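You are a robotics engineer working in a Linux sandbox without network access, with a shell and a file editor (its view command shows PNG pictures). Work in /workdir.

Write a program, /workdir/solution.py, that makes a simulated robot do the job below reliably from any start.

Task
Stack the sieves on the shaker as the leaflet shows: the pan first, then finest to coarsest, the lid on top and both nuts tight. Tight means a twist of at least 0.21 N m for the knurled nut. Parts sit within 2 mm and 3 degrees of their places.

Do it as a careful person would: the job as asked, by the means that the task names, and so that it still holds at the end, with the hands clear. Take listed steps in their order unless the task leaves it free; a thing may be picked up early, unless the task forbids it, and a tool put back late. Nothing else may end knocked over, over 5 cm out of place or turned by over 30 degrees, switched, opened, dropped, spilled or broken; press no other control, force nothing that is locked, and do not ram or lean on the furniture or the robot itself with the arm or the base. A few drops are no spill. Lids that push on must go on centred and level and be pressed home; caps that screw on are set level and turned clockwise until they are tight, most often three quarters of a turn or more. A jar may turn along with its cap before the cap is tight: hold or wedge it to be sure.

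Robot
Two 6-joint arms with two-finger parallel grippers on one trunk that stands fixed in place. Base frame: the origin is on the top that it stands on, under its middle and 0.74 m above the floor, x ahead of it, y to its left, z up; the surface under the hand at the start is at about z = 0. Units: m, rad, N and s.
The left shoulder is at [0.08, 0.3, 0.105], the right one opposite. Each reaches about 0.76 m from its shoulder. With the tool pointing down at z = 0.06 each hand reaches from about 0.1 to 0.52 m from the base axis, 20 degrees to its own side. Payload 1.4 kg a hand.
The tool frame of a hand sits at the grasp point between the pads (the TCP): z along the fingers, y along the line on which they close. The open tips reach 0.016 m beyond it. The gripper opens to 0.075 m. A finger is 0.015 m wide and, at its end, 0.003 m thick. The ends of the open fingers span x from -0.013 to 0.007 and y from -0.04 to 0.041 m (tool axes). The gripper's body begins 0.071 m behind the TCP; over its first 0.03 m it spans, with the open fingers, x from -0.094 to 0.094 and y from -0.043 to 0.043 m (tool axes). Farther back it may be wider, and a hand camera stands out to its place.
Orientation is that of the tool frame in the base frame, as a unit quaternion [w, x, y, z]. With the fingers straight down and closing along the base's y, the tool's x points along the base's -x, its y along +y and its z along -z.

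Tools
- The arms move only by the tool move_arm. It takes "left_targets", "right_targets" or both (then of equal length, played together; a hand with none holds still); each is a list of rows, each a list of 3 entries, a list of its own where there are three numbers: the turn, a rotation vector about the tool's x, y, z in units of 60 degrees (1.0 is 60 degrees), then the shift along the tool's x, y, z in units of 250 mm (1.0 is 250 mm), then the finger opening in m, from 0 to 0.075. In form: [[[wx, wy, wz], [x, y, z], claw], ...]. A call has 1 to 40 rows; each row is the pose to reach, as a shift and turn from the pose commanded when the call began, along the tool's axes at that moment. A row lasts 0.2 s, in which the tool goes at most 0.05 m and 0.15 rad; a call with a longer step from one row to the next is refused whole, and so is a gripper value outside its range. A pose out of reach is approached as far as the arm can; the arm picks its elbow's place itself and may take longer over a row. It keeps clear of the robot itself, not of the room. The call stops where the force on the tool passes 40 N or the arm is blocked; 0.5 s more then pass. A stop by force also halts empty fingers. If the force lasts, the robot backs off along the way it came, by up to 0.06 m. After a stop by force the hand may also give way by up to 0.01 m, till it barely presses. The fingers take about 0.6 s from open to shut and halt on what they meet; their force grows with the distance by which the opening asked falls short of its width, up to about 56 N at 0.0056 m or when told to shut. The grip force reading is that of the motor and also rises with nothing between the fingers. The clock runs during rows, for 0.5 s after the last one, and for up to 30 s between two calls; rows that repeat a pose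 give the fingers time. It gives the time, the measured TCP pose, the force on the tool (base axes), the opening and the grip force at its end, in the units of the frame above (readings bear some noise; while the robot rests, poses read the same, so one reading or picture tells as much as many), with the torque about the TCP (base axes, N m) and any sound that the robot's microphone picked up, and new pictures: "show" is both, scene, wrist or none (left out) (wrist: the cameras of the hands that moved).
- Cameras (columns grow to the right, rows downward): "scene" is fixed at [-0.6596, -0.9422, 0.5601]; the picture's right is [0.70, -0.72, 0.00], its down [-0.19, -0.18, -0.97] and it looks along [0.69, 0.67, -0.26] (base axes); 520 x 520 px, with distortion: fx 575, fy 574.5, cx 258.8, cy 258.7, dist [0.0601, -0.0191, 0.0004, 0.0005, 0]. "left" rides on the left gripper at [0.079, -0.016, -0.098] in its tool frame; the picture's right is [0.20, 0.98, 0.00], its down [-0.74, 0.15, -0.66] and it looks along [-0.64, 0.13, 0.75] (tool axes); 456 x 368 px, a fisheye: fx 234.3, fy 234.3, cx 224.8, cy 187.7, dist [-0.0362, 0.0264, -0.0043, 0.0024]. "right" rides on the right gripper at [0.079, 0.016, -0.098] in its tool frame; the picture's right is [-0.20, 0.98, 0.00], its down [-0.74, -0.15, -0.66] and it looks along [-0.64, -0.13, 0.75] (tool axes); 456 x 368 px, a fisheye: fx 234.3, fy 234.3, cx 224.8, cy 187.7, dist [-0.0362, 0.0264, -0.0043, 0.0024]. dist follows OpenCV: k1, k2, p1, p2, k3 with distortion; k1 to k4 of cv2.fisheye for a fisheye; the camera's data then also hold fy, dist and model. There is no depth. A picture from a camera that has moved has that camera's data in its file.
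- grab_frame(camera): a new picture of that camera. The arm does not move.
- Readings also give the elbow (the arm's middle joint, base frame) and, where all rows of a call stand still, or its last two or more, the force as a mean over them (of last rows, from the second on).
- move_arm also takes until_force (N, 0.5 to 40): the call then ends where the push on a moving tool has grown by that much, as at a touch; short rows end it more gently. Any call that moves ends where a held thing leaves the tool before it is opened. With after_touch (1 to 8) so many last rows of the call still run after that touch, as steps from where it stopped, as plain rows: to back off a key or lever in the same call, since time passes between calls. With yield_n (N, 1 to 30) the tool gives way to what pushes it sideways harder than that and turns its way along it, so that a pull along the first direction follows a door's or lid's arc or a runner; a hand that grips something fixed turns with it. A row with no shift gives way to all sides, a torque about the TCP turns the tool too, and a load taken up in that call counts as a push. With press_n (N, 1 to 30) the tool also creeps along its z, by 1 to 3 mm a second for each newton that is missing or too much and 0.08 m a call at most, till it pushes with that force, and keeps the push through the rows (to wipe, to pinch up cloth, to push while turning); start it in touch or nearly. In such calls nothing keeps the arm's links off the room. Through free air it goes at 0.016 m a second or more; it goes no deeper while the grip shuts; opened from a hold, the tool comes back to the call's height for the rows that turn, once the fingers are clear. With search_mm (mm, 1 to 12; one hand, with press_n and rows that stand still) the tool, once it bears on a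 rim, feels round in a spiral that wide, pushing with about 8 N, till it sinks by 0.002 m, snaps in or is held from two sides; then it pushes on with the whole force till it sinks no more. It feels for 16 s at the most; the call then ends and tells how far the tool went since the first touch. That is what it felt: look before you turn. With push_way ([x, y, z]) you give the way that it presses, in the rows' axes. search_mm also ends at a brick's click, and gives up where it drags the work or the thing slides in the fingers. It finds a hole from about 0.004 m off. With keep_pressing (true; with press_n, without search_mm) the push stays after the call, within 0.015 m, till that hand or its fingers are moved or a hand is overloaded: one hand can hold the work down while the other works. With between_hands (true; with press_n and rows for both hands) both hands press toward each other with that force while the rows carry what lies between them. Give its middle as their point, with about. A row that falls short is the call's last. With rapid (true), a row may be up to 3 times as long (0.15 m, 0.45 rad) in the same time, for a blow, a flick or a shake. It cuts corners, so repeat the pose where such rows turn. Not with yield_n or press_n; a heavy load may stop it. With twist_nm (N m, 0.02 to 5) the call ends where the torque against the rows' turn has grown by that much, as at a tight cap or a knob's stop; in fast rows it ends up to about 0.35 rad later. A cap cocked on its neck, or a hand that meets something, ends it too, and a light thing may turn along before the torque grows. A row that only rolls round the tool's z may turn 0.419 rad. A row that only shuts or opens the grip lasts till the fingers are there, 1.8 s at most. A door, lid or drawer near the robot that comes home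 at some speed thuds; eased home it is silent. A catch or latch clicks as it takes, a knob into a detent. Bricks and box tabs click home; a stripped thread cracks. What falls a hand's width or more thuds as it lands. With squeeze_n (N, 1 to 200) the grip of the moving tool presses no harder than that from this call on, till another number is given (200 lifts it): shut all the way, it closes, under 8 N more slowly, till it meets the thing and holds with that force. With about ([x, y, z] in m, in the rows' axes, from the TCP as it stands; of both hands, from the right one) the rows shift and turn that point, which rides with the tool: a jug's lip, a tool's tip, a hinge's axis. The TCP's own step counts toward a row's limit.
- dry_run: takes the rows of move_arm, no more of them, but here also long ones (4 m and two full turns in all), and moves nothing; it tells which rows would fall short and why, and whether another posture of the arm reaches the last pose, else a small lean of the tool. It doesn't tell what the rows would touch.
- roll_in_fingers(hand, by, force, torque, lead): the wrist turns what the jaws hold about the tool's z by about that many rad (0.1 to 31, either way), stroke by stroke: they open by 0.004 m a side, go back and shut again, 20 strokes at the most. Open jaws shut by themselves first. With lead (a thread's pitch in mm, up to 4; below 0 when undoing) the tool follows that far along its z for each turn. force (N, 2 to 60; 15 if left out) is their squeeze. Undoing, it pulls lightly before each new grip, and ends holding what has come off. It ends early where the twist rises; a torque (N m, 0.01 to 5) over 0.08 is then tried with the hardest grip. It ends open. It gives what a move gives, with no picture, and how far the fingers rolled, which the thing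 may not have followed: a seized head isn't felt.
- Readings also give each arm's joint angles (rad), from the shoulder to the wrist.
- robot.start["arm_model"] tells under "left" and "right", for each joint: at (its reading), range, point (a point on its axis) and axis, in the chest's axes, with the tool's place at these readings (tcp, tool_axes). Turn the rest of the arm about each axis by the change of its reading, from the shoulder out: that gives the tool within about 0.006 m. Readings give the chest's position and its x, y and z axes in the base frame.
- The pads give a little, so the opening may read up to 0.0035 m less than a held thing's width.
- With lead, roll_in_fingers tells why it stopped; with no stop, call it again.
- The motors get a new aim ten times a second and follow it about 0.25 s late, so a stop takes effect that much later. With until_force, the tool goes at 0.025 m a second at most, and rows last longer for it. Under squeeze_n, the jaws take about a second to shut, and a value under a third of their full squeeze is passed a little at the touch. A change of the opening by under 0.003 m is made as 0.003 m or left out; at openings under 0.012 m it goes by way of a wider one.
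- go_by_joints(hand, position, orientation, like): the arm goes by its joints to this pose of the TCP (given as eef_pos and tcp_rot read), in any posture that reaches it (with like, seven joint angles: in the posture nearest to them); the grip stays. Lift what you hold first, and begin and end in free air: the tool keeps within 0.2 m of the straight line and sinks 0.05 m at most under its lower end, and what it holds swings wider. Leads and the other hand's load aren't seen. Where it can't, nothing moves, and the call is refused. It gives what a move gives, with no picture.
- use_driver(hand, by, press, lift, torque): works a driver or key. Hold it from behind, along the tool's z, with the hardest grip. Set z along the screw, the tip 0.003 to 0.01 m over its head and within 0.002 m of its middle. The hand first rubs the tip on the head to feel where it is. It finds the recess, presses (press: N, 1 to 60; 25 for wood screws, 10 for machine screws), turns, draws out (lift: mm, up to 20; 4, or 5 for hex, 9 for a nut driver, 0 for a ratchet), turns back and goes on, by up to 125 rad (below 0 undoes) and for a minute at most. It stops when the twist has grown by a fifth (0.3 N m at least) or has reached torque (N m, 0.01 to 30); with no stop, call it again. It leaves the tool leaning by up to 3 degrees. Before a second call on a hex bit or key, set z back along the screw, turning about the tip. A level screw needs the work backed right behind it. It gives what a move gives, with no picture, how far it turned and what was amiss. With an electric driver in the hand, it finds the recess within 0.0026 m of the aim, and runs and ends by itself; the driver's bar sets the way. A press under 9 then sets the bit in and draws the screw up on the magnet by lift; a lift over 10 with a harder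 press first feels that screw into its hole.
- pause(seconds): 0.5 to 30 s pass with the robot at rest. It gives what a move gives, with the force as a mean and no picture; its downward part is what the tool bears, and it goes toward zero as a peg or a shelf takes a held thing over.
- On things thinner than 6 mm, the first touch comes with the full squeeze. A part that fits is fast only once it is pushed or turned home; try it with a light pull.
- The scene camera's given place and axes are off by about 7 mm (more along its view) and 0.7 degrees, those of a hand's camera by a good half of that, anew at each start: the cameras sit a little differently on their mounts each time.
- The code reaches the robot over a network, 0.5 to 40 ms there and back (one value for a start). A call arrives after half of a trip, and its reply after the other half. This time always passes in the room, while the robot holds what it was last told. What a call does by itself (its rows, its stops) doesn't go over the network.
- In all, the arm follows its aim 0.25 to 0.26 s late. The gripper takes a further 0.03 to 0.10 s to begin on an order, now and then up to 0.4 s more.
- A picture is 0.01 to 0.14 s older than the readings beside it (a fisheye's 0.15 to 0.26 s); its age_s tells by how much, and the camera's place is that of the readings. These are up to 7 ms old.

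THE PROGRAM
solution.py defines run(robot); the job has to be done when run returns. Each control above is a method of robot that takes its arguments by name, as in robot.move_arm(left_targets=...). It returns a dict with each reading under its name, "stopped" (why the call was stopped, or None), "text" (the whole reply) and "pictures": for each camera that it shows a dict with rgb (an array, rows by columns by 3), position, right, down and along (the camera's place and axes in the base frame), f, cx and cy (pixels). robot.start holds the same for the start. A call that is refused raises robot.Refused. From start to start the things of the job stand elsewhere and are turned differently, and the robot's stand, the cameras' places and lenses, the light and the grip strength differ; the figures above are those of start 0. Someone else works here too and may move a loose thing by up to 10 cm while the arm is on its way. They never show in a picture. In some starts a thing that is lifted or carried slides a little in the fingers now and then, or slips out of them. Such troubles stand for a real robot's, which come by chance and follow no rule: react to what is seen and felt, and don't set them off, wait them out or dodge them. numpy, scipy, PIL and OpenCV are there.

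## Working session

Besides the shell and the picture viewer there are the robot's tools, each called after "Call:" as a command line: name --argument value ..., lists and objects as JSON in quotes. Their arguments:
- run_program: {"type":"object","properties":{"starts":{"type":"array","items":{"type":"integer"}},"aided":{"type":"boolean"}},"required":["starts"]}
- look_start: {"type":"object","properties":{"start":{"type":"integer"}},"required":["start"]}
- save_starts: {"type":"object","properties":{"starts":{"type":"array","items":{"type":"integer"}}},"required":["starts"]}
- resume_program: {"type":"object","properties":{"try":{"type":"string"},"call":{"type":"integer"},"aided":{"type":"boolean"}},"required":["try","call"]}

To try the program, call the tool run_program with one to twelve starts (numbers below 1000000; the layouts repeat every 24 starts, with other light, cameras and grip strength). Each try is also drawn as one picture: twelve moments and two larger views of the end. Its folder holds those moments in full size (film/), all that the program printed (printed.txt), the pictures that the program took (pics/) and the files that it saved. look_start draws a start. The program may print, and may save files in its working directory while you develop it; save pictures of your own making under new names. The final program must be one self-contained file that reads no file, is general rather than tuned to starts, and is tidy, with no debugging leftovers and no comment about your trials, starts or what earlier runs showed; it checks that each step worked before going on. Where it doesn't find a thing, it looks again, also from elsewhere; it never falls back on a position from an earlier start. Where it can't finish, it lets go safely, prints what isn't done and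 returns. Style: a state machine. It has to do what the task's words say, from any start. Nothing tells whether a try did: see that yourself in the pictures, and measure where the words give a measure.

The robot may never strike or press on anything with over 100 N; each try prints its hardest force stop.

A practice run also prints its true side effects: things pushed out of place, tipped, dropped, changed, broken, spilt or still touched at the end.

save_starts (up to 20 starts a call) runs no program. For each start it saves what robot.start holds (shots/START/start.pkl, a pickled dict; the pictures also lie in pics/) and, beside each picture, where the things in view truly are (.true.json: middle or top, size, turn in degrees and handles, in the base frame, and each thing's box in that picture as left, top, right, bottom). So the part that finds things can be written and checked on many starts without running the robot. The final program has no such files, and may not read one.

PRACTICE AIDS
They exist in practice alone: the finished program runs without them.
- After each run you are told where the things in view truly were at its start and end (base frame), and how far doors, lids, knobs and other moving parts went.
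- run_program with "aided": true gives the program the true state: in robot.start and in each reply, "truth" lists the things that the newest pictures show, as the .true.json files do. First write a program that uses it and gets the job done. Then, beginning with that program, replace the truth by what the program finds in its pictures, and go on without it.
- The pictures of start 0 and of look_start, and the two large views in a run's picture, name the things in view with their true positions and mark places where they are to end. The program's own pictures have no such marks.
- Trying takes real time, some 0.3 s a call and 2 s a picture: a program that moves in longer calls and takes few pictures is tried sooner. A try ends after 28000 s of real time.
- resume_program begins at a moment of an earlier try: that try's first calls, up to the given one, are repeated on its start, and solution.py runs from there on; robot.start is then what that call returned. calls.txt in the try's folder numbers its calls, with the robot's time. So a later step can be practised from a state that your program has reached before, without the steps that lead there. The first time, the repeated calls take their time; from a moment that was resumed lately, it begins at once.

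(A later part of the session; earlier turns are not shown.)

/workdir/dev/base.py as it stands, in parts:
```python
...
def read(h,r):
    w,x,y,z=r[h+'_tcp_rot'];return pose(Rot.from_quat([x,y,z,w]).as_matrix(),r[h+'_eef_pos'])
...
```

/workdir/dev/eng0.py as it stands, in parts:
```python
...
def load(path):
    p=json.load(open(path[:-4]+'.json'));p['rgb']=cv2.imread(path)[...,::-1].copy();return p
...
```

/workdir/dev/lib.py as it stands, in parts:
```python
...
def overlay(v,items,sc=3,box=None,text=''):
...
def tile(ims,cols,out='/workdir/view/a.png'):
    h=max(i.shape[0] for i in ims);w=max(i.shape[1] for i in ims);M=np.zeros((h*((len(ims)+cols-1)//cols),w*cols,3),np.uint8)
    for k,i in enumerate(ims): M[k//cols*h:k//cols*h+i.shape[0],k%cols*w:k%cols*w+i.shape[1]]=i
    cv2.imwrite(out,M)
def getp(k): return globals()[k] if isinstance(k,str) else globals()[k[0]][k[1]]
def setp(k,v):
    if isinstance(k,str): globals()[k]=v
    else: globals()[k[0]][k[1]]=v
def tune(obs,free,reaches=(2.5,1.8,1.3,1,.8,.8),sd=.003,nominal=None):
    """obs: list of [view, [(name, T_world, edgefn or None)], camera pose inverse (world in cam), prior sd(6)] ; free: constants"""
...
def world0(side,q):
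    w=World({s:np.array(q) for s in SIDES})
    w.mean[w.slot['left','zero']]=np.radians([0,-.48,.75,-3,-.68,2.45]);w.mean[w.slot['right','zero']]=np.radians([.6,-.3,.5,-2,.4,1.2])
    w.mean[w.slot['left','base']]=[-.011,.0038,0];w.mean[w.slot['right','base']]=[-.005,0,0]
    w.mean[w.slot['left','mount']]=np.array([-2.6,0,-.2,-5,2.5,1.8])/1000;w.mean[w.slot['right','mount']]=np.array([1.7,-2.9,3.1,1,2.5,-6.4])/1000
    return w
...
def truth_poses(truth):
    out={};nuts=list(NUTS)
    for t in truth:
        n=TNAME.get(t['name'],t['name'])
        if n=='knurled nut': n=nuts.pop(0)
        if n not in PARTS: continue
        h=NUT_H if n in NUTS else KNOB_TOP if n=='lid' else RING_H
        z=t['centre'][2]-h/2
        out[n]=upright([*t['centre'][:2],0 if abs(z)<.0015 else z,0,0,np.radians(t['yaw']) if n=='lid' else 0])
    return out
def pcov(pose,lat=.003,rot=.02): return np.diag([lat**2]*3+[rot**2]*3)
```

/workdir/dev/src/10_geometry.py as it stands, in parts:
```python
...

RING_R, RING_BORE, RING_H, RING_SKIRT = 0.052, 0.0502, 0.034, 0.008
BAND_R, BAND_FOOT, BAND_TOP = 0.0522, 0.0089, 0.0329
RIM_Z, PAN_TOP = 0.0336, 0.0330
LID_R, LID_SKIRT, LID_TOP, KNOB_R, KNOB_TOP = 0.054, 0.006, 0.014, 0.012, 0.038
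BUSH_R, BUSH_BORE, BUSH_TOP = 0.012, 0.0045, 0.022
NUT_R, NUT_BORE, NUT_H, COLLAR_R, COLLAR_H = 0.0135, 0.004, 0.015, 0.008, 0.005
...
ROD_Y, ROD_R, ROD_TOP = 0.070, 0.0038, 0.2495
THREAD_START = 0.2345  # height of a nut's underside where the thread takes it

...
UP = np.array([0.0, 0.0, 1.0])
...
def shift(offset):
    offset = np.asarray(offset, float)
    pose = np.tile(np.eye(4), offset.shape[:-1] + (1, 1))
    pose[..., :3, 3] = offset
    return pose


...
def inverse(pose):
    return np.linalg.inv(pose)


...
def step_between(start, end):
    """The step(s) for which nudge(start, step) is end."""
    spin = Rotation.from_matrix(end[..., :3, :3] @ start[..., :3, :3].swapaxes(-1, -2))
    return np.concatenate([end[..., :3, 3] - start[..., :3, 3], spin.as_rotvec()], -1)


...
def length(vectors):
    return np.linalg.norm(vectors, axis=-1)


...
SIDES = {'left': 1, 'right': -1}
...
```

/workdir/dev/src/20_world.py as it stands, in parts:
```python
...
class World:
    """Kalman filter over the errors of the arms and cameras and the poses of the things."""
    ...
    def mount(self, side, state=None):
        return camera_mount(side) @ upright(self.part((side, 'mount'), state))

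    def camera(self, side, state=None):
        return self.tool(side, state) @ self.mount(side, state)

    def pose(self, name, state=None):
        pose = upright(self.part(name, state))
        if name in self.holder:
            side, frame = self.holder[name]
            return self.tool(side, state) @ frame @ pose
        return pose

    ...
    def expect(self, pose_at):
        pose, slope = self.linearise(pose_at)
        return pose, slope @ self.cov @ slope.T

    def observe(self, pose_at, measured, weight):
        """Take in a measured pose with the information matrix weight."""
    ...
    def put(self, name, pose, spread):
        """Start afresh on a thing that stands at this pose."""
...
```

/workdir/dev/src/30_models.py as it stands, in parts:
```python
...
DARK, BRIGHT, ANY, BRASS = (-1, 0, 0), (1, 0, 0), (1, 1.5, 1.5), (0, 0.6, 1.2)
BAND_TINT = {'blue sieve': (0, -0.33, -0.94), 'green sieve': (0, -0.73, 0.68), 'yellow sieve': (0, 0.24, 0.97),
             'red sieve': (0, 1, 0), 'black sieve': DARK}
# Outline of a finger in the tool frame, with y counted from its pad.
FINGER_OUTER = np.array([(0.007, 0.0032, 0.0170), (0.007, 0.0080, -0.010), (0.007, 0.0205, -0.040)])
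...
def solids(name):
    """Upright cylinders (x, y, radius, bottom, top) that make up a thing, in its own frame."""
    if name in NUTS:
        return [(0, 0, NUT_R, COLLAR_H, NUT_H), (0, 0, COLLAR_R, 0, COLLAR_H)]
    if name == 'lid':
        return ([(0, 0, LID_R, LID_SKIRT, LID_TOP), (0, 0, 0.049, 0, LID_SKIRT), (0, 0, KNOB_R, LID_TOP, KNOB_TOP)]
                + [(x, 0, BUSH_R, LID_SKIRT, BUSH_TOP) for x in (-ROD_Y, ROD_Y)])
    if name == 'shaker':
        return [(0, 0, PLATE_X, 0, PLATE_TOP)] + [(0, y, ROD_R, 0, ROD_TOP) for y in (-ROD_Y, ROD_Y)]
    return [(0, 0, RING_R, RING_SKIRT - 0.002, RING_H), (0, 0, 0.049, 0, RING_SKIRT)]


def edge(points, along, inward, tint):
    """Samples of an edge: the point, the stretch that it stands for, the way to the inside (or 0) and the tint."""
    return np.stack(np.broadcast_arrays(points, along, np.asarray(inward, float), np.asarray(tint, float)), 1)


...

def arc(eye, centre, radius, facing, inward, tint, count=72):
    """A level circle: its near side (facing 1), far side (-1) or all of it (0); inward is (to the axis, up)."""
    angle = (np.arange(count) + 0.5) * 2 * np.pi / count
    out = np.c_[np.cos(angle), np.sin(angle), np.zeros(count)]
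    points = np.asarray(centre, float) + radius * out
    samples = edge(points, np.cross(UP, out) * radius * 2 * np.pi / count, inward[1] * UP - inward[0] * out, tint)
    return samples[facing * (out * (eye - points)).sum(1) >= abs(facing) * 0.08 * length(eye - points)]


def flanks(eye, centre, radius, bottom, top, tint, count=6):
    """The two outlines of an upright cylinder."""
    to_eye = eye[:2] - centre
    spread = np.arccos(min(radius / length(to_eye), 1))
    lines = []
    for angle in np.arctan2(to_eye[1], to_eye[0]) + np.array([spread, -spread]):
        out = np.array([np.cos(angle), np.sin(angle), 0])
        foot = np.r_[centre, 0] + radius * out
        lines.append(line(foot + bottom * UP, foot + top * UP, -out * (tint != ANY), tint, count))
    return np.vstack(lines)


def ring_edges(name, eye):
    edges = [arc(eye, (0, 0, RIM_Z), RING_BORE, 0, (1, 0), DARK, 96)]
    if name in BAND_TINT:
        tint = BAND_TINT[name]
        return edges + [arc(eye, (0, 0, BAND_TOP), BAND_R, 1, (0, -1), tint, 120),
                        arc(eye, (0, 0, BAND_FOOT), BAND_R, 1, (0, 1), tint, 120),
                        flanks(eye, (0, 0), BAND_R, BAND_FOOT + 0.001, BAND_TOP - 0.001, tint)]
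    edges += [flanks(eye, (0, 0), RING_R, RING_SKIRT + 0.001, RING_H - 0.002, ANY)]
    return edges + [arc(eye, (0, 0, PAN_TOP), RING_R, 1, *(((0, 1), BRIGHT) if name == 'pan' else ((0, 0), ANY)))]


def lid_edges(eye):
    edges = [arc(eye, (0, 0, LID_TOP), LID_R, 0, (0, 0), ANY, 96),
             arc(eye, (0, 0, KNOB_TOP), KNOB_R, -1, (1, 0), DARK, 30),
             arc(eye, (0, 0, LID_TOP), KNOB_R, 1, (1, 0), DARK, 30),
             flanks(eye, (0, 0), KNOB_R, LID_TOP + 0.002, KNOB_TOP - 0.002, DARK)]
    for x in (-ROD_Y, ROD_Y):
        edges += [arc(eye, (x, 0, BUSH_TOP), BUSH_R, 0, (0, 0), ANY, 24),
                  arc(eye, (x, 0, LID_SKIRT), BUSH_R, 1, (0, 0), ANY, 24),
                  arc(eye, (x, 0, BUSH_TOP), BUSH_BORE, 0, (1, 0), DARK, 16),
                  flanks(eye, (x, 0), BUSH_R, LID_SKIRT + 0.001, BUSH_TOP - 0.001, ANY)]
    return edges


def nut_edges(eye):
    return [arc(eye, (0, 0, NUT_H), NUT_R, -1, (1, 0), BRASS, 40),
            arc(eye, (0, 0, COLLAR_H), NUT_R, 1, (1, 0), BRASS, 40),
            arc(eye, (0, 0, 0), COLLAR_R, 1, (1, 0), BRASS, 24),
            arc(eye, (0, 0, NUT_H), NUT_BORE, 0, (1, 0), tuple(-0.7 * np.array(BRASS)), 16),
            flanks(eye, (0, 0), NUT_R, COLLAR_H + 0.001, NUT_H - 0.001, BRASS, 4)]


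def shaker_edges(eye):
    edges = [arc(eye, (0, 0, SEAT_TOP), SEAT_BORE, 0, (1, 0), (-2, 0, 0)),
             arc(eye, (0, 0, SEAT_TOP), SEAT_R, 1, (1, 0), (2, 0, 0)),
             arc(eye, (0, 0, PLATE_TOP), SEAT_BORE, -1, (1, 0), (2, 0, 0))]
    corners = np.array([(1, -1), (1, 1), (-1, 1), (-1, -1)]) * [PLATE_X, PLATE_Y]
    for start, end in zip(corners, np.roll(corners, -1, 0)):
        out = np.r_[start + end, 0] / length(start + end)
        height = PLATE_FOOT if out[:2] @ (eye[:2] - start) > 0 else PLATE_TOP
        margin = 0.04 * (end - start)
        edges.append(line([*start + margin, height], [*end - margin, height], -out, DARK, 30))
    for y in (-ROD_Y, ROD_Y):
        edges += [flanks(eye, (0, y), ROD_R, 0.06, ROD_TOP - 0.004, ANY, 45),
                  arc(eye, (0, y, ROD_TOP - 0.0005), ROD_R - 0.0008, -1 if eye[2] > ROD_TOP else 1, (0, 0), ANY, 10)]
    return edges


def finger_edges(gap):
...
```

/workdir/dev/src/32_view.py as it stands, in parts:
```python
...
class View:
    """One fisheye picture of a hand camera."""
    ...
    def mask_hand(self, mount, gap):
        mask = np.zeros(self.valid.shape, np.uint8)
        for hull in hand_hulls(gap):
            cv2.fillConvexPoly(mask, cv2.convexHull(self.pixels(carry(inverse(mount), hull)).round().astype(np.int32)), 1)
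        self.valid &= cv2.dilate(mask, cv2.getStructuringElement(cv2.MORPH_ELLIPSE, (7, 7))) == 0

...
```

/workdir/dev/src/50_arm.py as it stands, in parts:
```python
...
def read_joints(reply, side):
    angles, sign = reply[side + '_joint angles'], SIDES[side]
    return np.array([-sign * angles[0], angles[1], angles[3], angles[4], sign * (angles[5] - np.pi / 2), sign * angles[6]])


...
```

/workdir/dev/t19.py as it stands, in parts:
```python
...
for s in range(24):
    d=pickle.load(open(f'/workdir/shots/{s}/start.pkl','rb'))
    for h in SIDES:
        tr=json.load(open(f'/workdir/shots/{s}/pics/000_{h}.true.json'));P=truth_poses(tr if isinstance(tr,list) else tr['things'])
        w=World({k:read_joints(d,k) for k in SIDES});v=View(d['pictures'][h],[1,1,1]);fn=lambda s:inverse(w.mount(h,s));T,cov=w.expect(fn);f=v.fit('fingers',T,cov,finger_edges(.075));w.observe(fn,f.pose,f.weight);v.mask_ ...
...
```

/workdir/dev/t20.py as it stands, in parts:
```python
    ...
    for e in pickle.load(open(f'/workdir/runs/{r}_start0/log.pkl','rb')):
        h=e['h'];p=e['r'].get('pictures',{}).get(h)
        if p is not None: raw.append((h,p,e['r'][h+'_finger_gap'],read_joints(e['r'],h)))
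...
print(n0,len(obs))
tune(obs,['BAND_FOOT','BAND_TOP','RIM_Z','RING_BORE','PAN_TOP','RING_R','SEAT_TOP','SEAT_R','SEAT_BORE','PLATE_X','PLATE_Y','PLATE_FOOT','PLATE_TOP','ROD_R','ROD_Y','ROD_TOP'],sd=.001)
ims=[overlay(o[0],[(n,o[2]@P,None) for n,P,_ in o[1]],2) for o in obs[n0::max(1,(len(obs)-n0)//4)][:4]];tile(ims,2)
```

View /workdir/view/a.png

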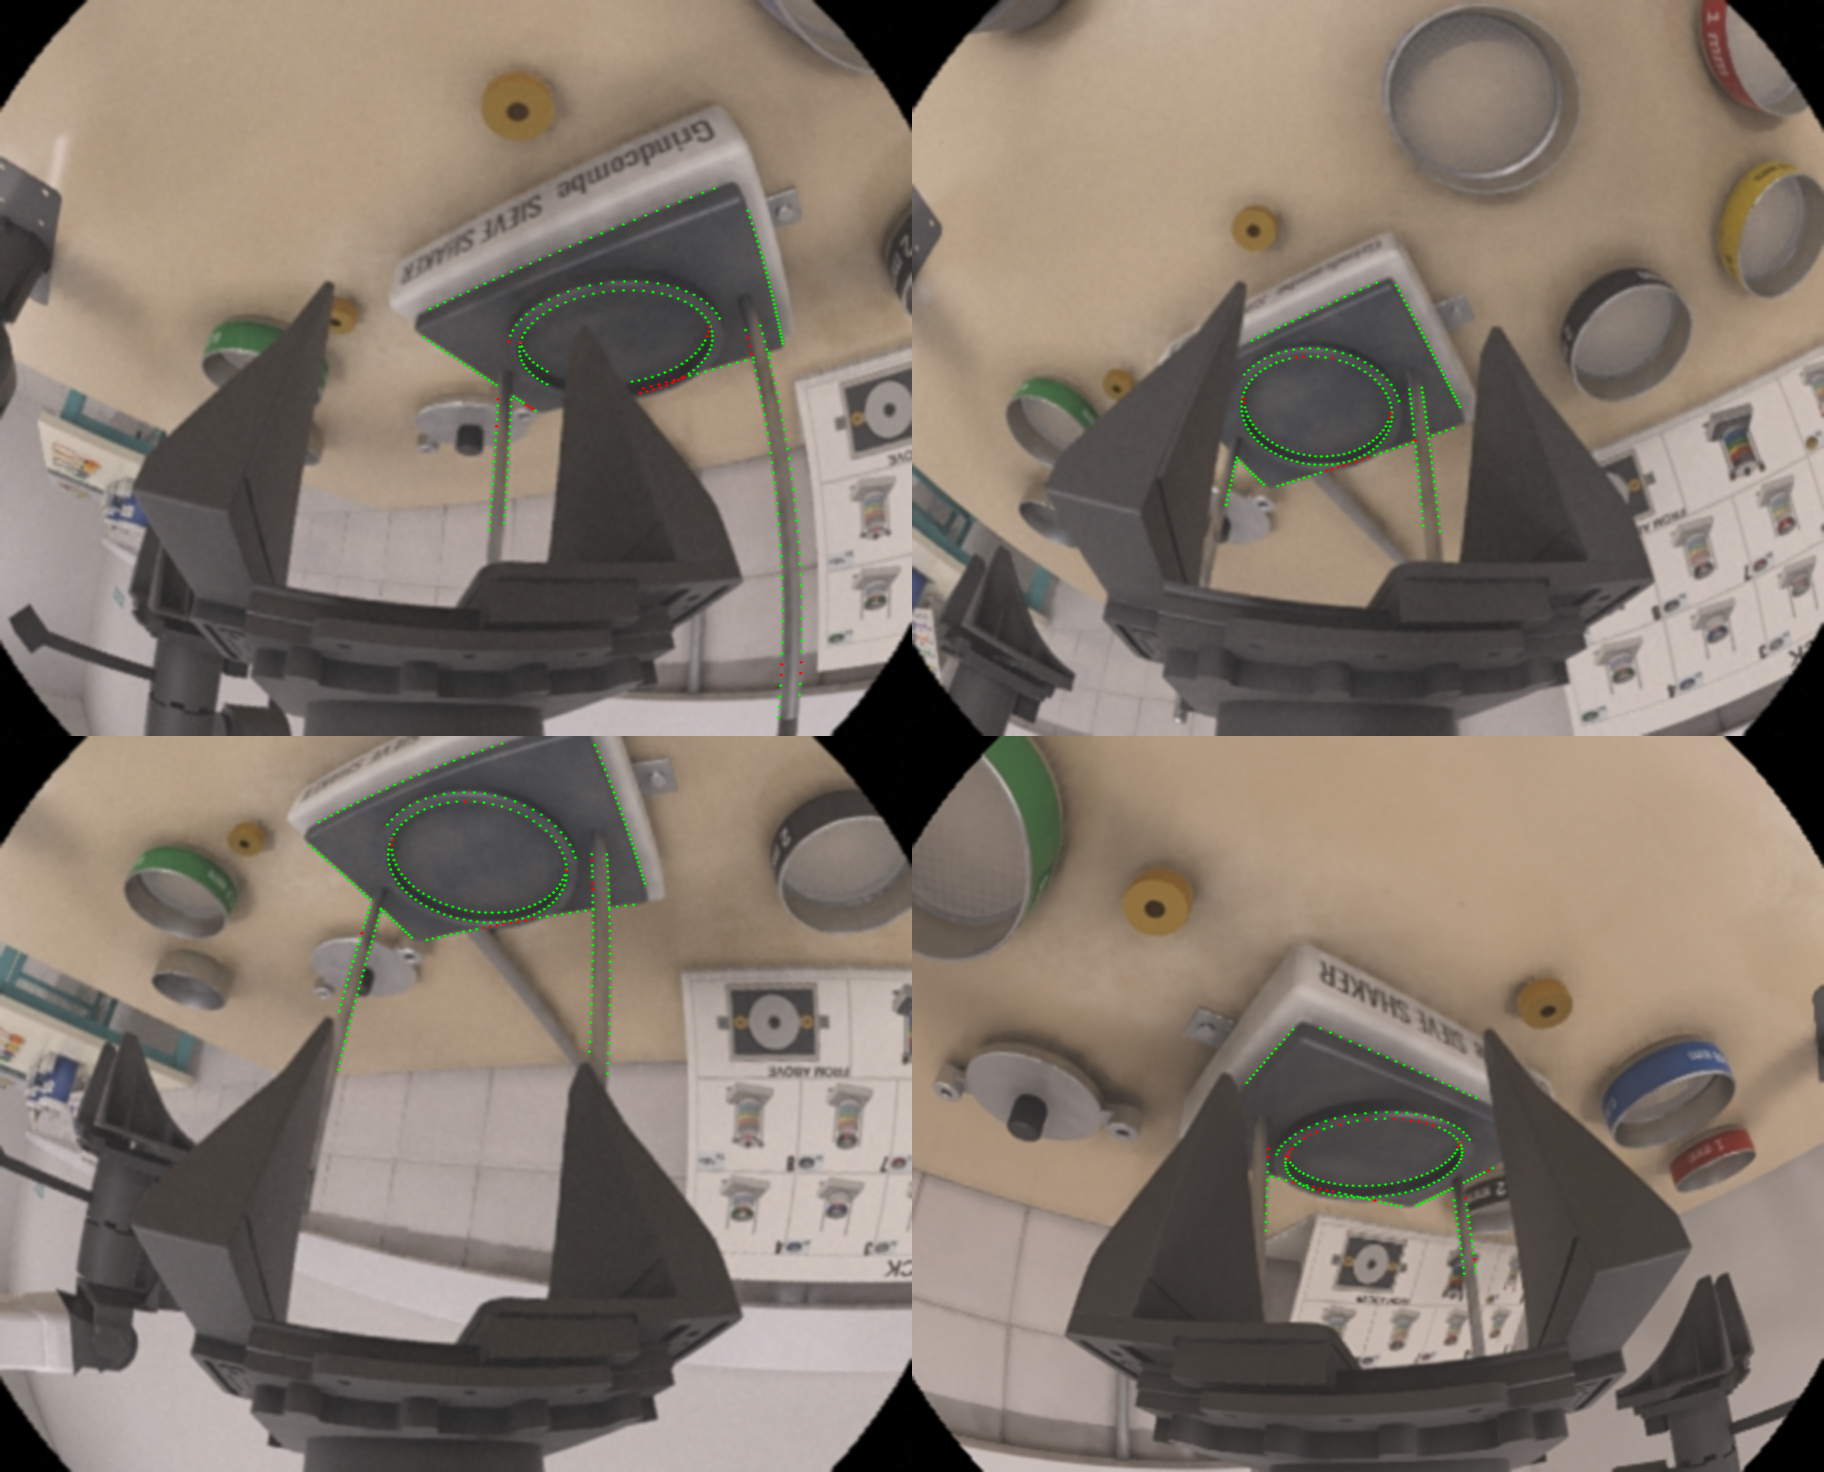

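```bash
cd /workdir/dev; sed -i "s/tune(obs,\['BAND_FOOT','BAND_TOP','RIM_Z','RING_BORE','PAN_TOP','RING_R','SEAT_TOP','SEAT_R','SEAT_BORE','PLATE_X','PLATE_Y','PLATE_FOOT','PLATE_TOP','ROD_R','ROD_Y','ROD_TOP'\],sd=.001)/tune(obs,['BAND_R','BAND_TOP','RIM_Z','RING_BORE','PAN_TOP','RING_R','SEAT_TOP','SEAT_R','SEAT_BORE','PLATE_X','PLATE_Y','PLATE_FOOT','PLATE_TOP','ROD_R','ROD_TOP'],sd=.002)/" t20.py; python t20.py | tail -1
cat > t21.py <<'E'
from lib import *
obs=[]
L=pickle.load(open('/workdir/runs/017_start0/log.pkl','rb'))
for tag,n,h,q,gap,p,tr in L:
    w=world0(h,q);C=inverse(w.camera(h));P=truth_poses(tr);P['shaker']=shift([.3677,.0099,0])
    v=View(p,[1,1,1]);v.mask_hand(w.mount(h),gap);v.blockers={k:C@T for k,T in P.items()}
    f=v.fit(n,C@P[n],pcov(0,.004,.04));print(tag,round(f.score,2),int(f.extent),(1000*step_between(P[n],inverse(C)@f.pose)).round(1))
    obs.append([v,[(n,np.eye(4),None)],f.pose,[.01]*3+[.1]*3])
n0=len(obs)
for s in range(24):
    d=pickle.load(open(f'/workdir/shots/{s}/start.pkl','rb'))
    for h in SIDES:
        tr=json.load(open(f'/workdir/shots/{s}/pics/000_{h}.true.json'));P=truth_poses(tr if isinstance(tr,list) else tr['things'])
        if 'lid' not in P: continue
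        w=World({k:read_joints(d,k) for k in SIDES});v=View(d['pictures'][h],[1,1,1]);fn=lambda s:inverse(w.mount(h,s));T,cov=w.expect(fn);f=v.fit('fingers',T,cov,finger_edges(.075));w.observe(fn,f.pose,f.weight);v.mask_hand(w.mount(h),.075)
        k='lid';w.put(k,P[k],[0]*6);T,cov=w.expect(lambda s:inverse(w.camera(h,s))@w.pose(k,s))
        if length(T[:3,3])>.36: continue
        f=v.fit(k,T,cov)
        if f and f.score>.5 and f.extent>250: obs.append([v,[(k,np.eye(4),None)],f.pose,[.01]*3+[.05]*3])
print(n0,len(obs))
tune(obs,['LID_R','LID_TOP','LID_SKIRT','KNOB_R','KNOB_TOP','BUSH_R','BUSH_BORE'],sd=.002)
ims=[overlay(o[0],[(n,o[2]@P,None) for n,P,_ in o[1]],2,(40,20,420,260)) for o in obs[:9]+obs[9::3][:3]];tile(ims,3)
E
python t21.py
```

```text
BAND_R=51.86(0.04) BAND_TOP=32.84(0.05) RIM_Z=33.51(0.07) RING_BORE=50.20(0.04) PAN_TOP=33.18(0.11) RING_R=51.78(0.06) SEAT_TOP=53.29(0.12) SEAT_R=55.52(0.06) SEAT_BORE=49.73(0.06) PLATE_X=60.77(0.09) PLATE_Y=84.03(0.07) PLATE_FOOT=34.36(0.18) PLATE_TOP=45.00(0.12) ROD_R=3.71(0.01) ROD_TOP=249.63(0.15) score 0.73..0.84..0.88
hover 0.71 693 [-0.6  9.5 -4.  19.6  1.9 20.3]
near 0.68 915 [-1.1  7.7 -4.3  9.8  0.8  8. ]
shut 0.63 810 [-0.1  4.9 -2.4 10.4 -5.5 10.1]
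lift 0.67 809 [ -0.7   4.9  -1.8 -16.9  68.   -7.8]
high 0.65 802 [ -2.8   0.9   1.3 -31.5  34.5 -12.8]
above 0.62 802 [ -1.1   1.    0.9   1.   -3.  -10.4]
above 0.6 799 [  0.4   1.6   1.3  24.3 -10.4  -2.2]
down 0.63 773 [  0.3   1.8   1.3  15.8 -25.5  -1.9]
down 0.6 788 [  0.2   1.9   1.6  18.5 -23.8   3.8]
9 27
LID_R=53.94(0.06) LID_TOP=14.27(0.05) LID_SKIRT=7.28(0.08) KNOB_R=11.13(0.08) KNOB_TOP=38.66(0.08) BUSH_R=11.96(0.04) BUSH_BORE=4.05(0.08) score 0.58..0.73..0.80
```

View /workdir/view/a.png

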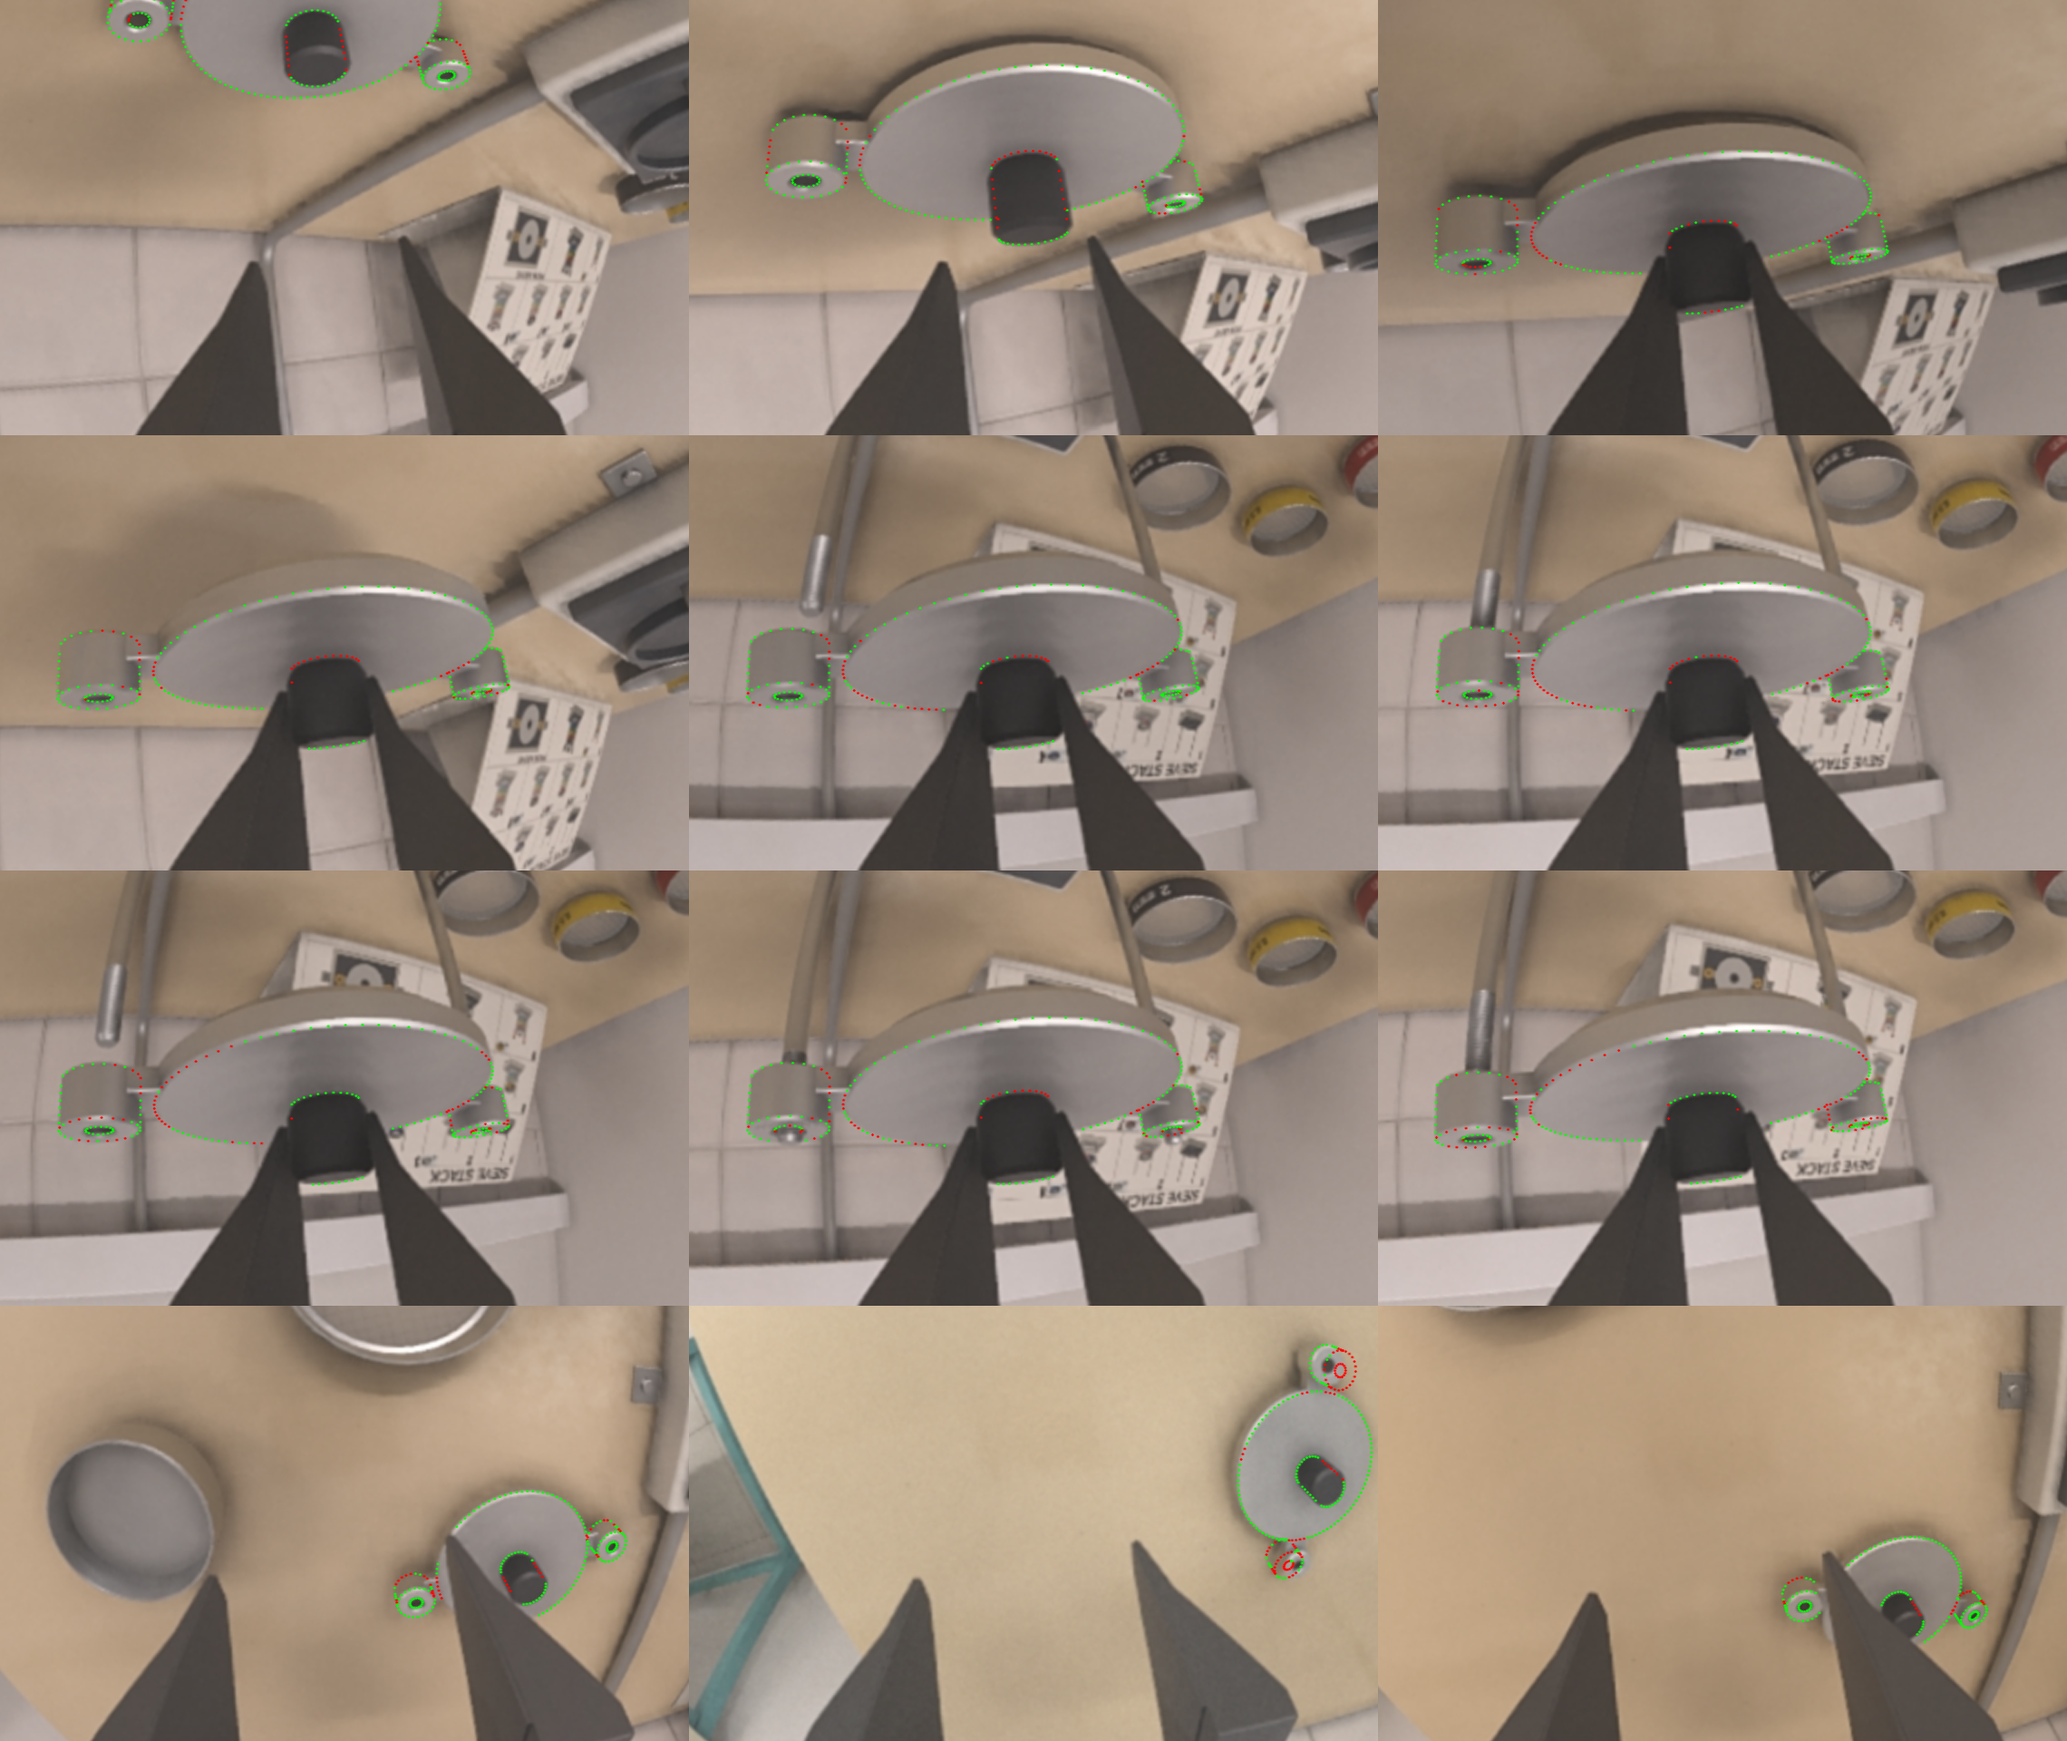

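```bash
cd /workdir/dev; python - <<'E'
s=open('src/10_geometry.py').read()
a=s.index('RING_R, RING_BORE');b=s.index('THREAD_START')
s=s[:a]+'''RING_R, RING_H, RING_SKIRT = 0.0519, 0.034, 0.008
LID_R, LID_SKIRT, LID_TOP, KNOB_R, KNOB_TOP = 0.054, 0.006, 0.014, 0.013, 0.038
BUSH_R, BUSH_TOP = 0.012, 0.022
NUT_R, NUT_H, COLLAR_R, COLLAR_H = 0.0135, 0.015, 0.008, 0.005
PLATE_X, PLATE_Y, PLATE_FOOT, PLATE_TOP = 0.0608, 0.084, 0.0344, 0.045
SEAT_TOP = 0.055
ROD_Y, ROD_R, ROD_TOP = 0.070, 0.0037, 0.2496
'''+s[b:]
open('src/10_geometry.py','w').write(s)
s=open('src/30_models.py').read()
s=s.replace('''# Outline of a finger''','''# Radius and height of the circles that show on the rounded edges of the things.
CIRCLES = {
    'bore': [0.0502, 0.0335], 'band top': [0.0519, 0.0328], 'band foot': [0.0519, 0.0089], 'pan top': [0.0518, 0.0332],
    'disc near': [0.054, 0.0130], 'disc far': [0.0535, 0.0140], 'disc foot': [0.054, 0.0065],
    'knob top': [0.012, 0.038], 'knob foot': [0.012, 0.014],
    'bush near': [0.012, 0.021], 'bush far': [0.0115, 0.022], 'bush foot': [0.012, 0.0065], 'bush bore': [0.004, 0.022],
    'nut top': [0.0135, 0.015], 'nut foot': [0.0135, 0.005], 'nut bore': [0.004, 0.015], 'collar foot': [0.008, 0.0],
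    'seat bore': [0.0497, 0.0533], 'seat top': [0.0555, 0.0533], 'seat floor': [0.0497, 0.045],
    'rod top': [0.0029, 0.2491]}
# Outline of a finger''')
a=s.index('def arc(');b=s.index('def flanks')
s=s[:a]+'''def arc(eye, circle, facing, inward, tint, count, centre=(0, 0)):
    """One of the CIRCLES: its near side (facing 1), far side (-1) or all of it (0); inward is (to the axis, up)."""
    radius, height = CIRCLES[circle]
    angle = (np.arange(count) + 0.5) * 2 * np.pi / count
    out = np.c_[np.cos(angle), np.sin(angle), np.zeros(count)]
    points = np.r_[centre, height] + radius * out
    samples = edge(points, np.cross(UP, out) * radius * 2 * np.pi / count, inward[1] * UP - inward[0] * out, tint)
    return samples[facing * (out * (eye - points)).sum(1) >= abs(facing) * 0.08 * length(eye - points)]


'''+s[b:]
a=s.index('def ring_edges');b=s.index('    corners = np.array')
s=s[:a]+'''def ring_edges(name, eye):
    edges = [arc(eye, 'bore', 0, (1, 0), DARK, 96)]
    if name in BAND_TINT:
        tint = BAND_TINT[name]
        return edges + [arc(eye, 'band top', 1, (0, -1), tint, 120), arc(eye, 'band foot', 1, (0, 1), tint, 120),
                        flanks(eye, (0, 0), RING_R, 0.010, 0.032, tint)]
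    return edges + [flanks(eye, (0, 0), RING_R, 0.009, 0.032, ANY),
                    arc(eye, 'pan top', 1, *(((0, 1), BRIGHT) if name == 'pan' else ((0, 0), ANY)), 72)]


def lid_edges(eye):
    edges = [arc(eye, 'disc near', 1, (0, 1), BRIGHT, 96), arc(eye, 'disc far', -1, (0, 0), ANY, 96),
             arc(eye, 'disc foot', 1, (0, 0), ANY, 72),
             arc(eye, 'knob top', -1, (1, 0), DARK, 30), arc(eye, 'knob foot', 1, (1, 0), DARK, 30),
             flanks(eye, (0, 0), KNOB_R, LID_TOP + 0.003, KNOB_TOP - 0.003, DARK)]
    for centre in (-ROD_Y, 0), (ROD_Y, 0):
        edges += [arc(eye, 'bush near', 1, (0, 1), BRIGHT, 24, centre), arc(eye, 'bush far', -1, (0, 0), ANY, 24, centre),
                  arc(eye, 'bush foot', 1, (0, 0), ANY, 24, centre), arc(eye, 'bush bore', 0, (1, 0), DARK, 16, centre),
                  flanks(eye, centre, BUSH_R, LID_SKIRT + 0.002, BUSH_TOP - 0.002, ANY)]
    return edges


def nut_edges(eye):
    return [arc(eye, 'nut top', -1, (1, 0), BRASS, 40), arc(eye, 'nut foot', 1, (1, 0), BRASS, 40),
            arc(eye, 'collar foot', 1, (1, 0), BRASS, 24), arc(eye, 'nut bore', 0, (1, 0), (-0.5, -0.3, -0.6), 16),
            flanks(eye, (0, 0), NUT_R, COLLAR_H + 0.001, NUT_H - 0.001, BRASS, 4)]


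def shaker_edges(eye):
    edges = [arc(eye, 'seat bore', 0, (1, 0), (-2, 0, 0), 72), arc(eye, 'seat top', 1, (1, 0), (2, 0, 0), 72),
             arc(eye, 'seat floor', -1, (1, 0), (2, 0, 0), 72)]
'''+s[a+s[a:].index('    corners = np.array'):]
s=s.replace("arc(eye, (0, y, ROD_TOP - 0.0005), ROD_R - 0.0008, -1 if eye[2] > ROD_TOP else 1, (0, 0), ANY, 10)]","arc(eye, 'rod top', -1 if eye[2] > ROD_TOP else 1, (0, 0), ANY, 10, (0, y))]")
s=s.replace("return [(0, 0, PLATE_X, 0, PLATE_TOP)] +","return [(0, 0, PLATE_X, 0, PLATE_TOP)] +")
open('src/30_models.py','w').write(s)
s=open('lib.py').read()
s=s.replace("def getp(k): return globals()[k] if isinstance(k,str) else globals()[k[0]][k[1]]","def getp(k): return globals()[k] if isinstance(k,str) else (CIRCLES.get(k[0]) or globals()[k[0]])[k[1]]")
s=s.replace("    else: globals()[k[0]][k[1]]=v","    else: (CIRCLES.get(k[0]) or globals()[k[0]])[k[1]]=v")
s+='''def circ(*names): return [(n,i) for n in names for i in (0,1)]
'''
open('lib.py','w').write(s)
s=open('t21.py').read()
s=s.replace("tune(obs,['LID_R','LID_TOP','LID_SKIRT','KNOB_R','KNOB_TOP','BUSH_R','BUSH_BORE'],sd=.002)","tune(obs,circ('disc near','disc far','disc foot','knob top','knob foot','bush near','bush far','bush foot')+[('bush bore',0),'KNOB_R','BUSH_R'],sd=.001)").replace('f.score>.5 and','f.score>.62 and')
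open('t21.py','w').write(s)
E
python t21.py
```

```text
hover 0.76 630 [-0.6  9.5 -3.4 15.8  5.5 17.5]
near 0.75 1055 [-1.   7.7 -3.9  8.9  8.  11.9]
shut 0.69 964 [-0.3  4.9 -2.   8.2  3.2  7.8]
lift 0.66 965 [ -0.9   4.9  -1.3 -19.7  78.   -9.6]
high 0.66 964 [ -3.    0.9   1.7 -32.5  45.4 -12.3]
above 0.68 958 [ -1.4   0.9   1.3   0.3   9.4 -13.7]
above 0.71 958 [ -0.3   1.8   1.5  22.8 -21.  -11.2]
down 0.69 928 [ -0.    1.8   1.7  16.6 -11.8  -6.9]
down 0.67 957 [ -0.6   2.    1.8  18.2 -33.5  -7.4]
9 25
disc near0=53.98(0.12) disc near1=13.60(0.15) disc far0=53.38(0.13) disc far1=14.41(0.13) disc foot0=53.45(0.13) disc foot1=6.22(0.16) knob top0=11.71(0.18) knob top1=38.41(0.11) knob foot0=12.00(1.00) knob foot1=14.00(1.00) bush near0=11.74(0.12) bush near1=21.51(0.10) bush far0=11.40(0.13) bush far1=22.46(0.11) bush foot0=11.47(0.17) bush foot1=6.87(0.14) bush bore0=4.10(0.08) KNOB_R=12.72(0.08) BUSH_R=11.85(0.05) score 0.66..0.72..0.84
```

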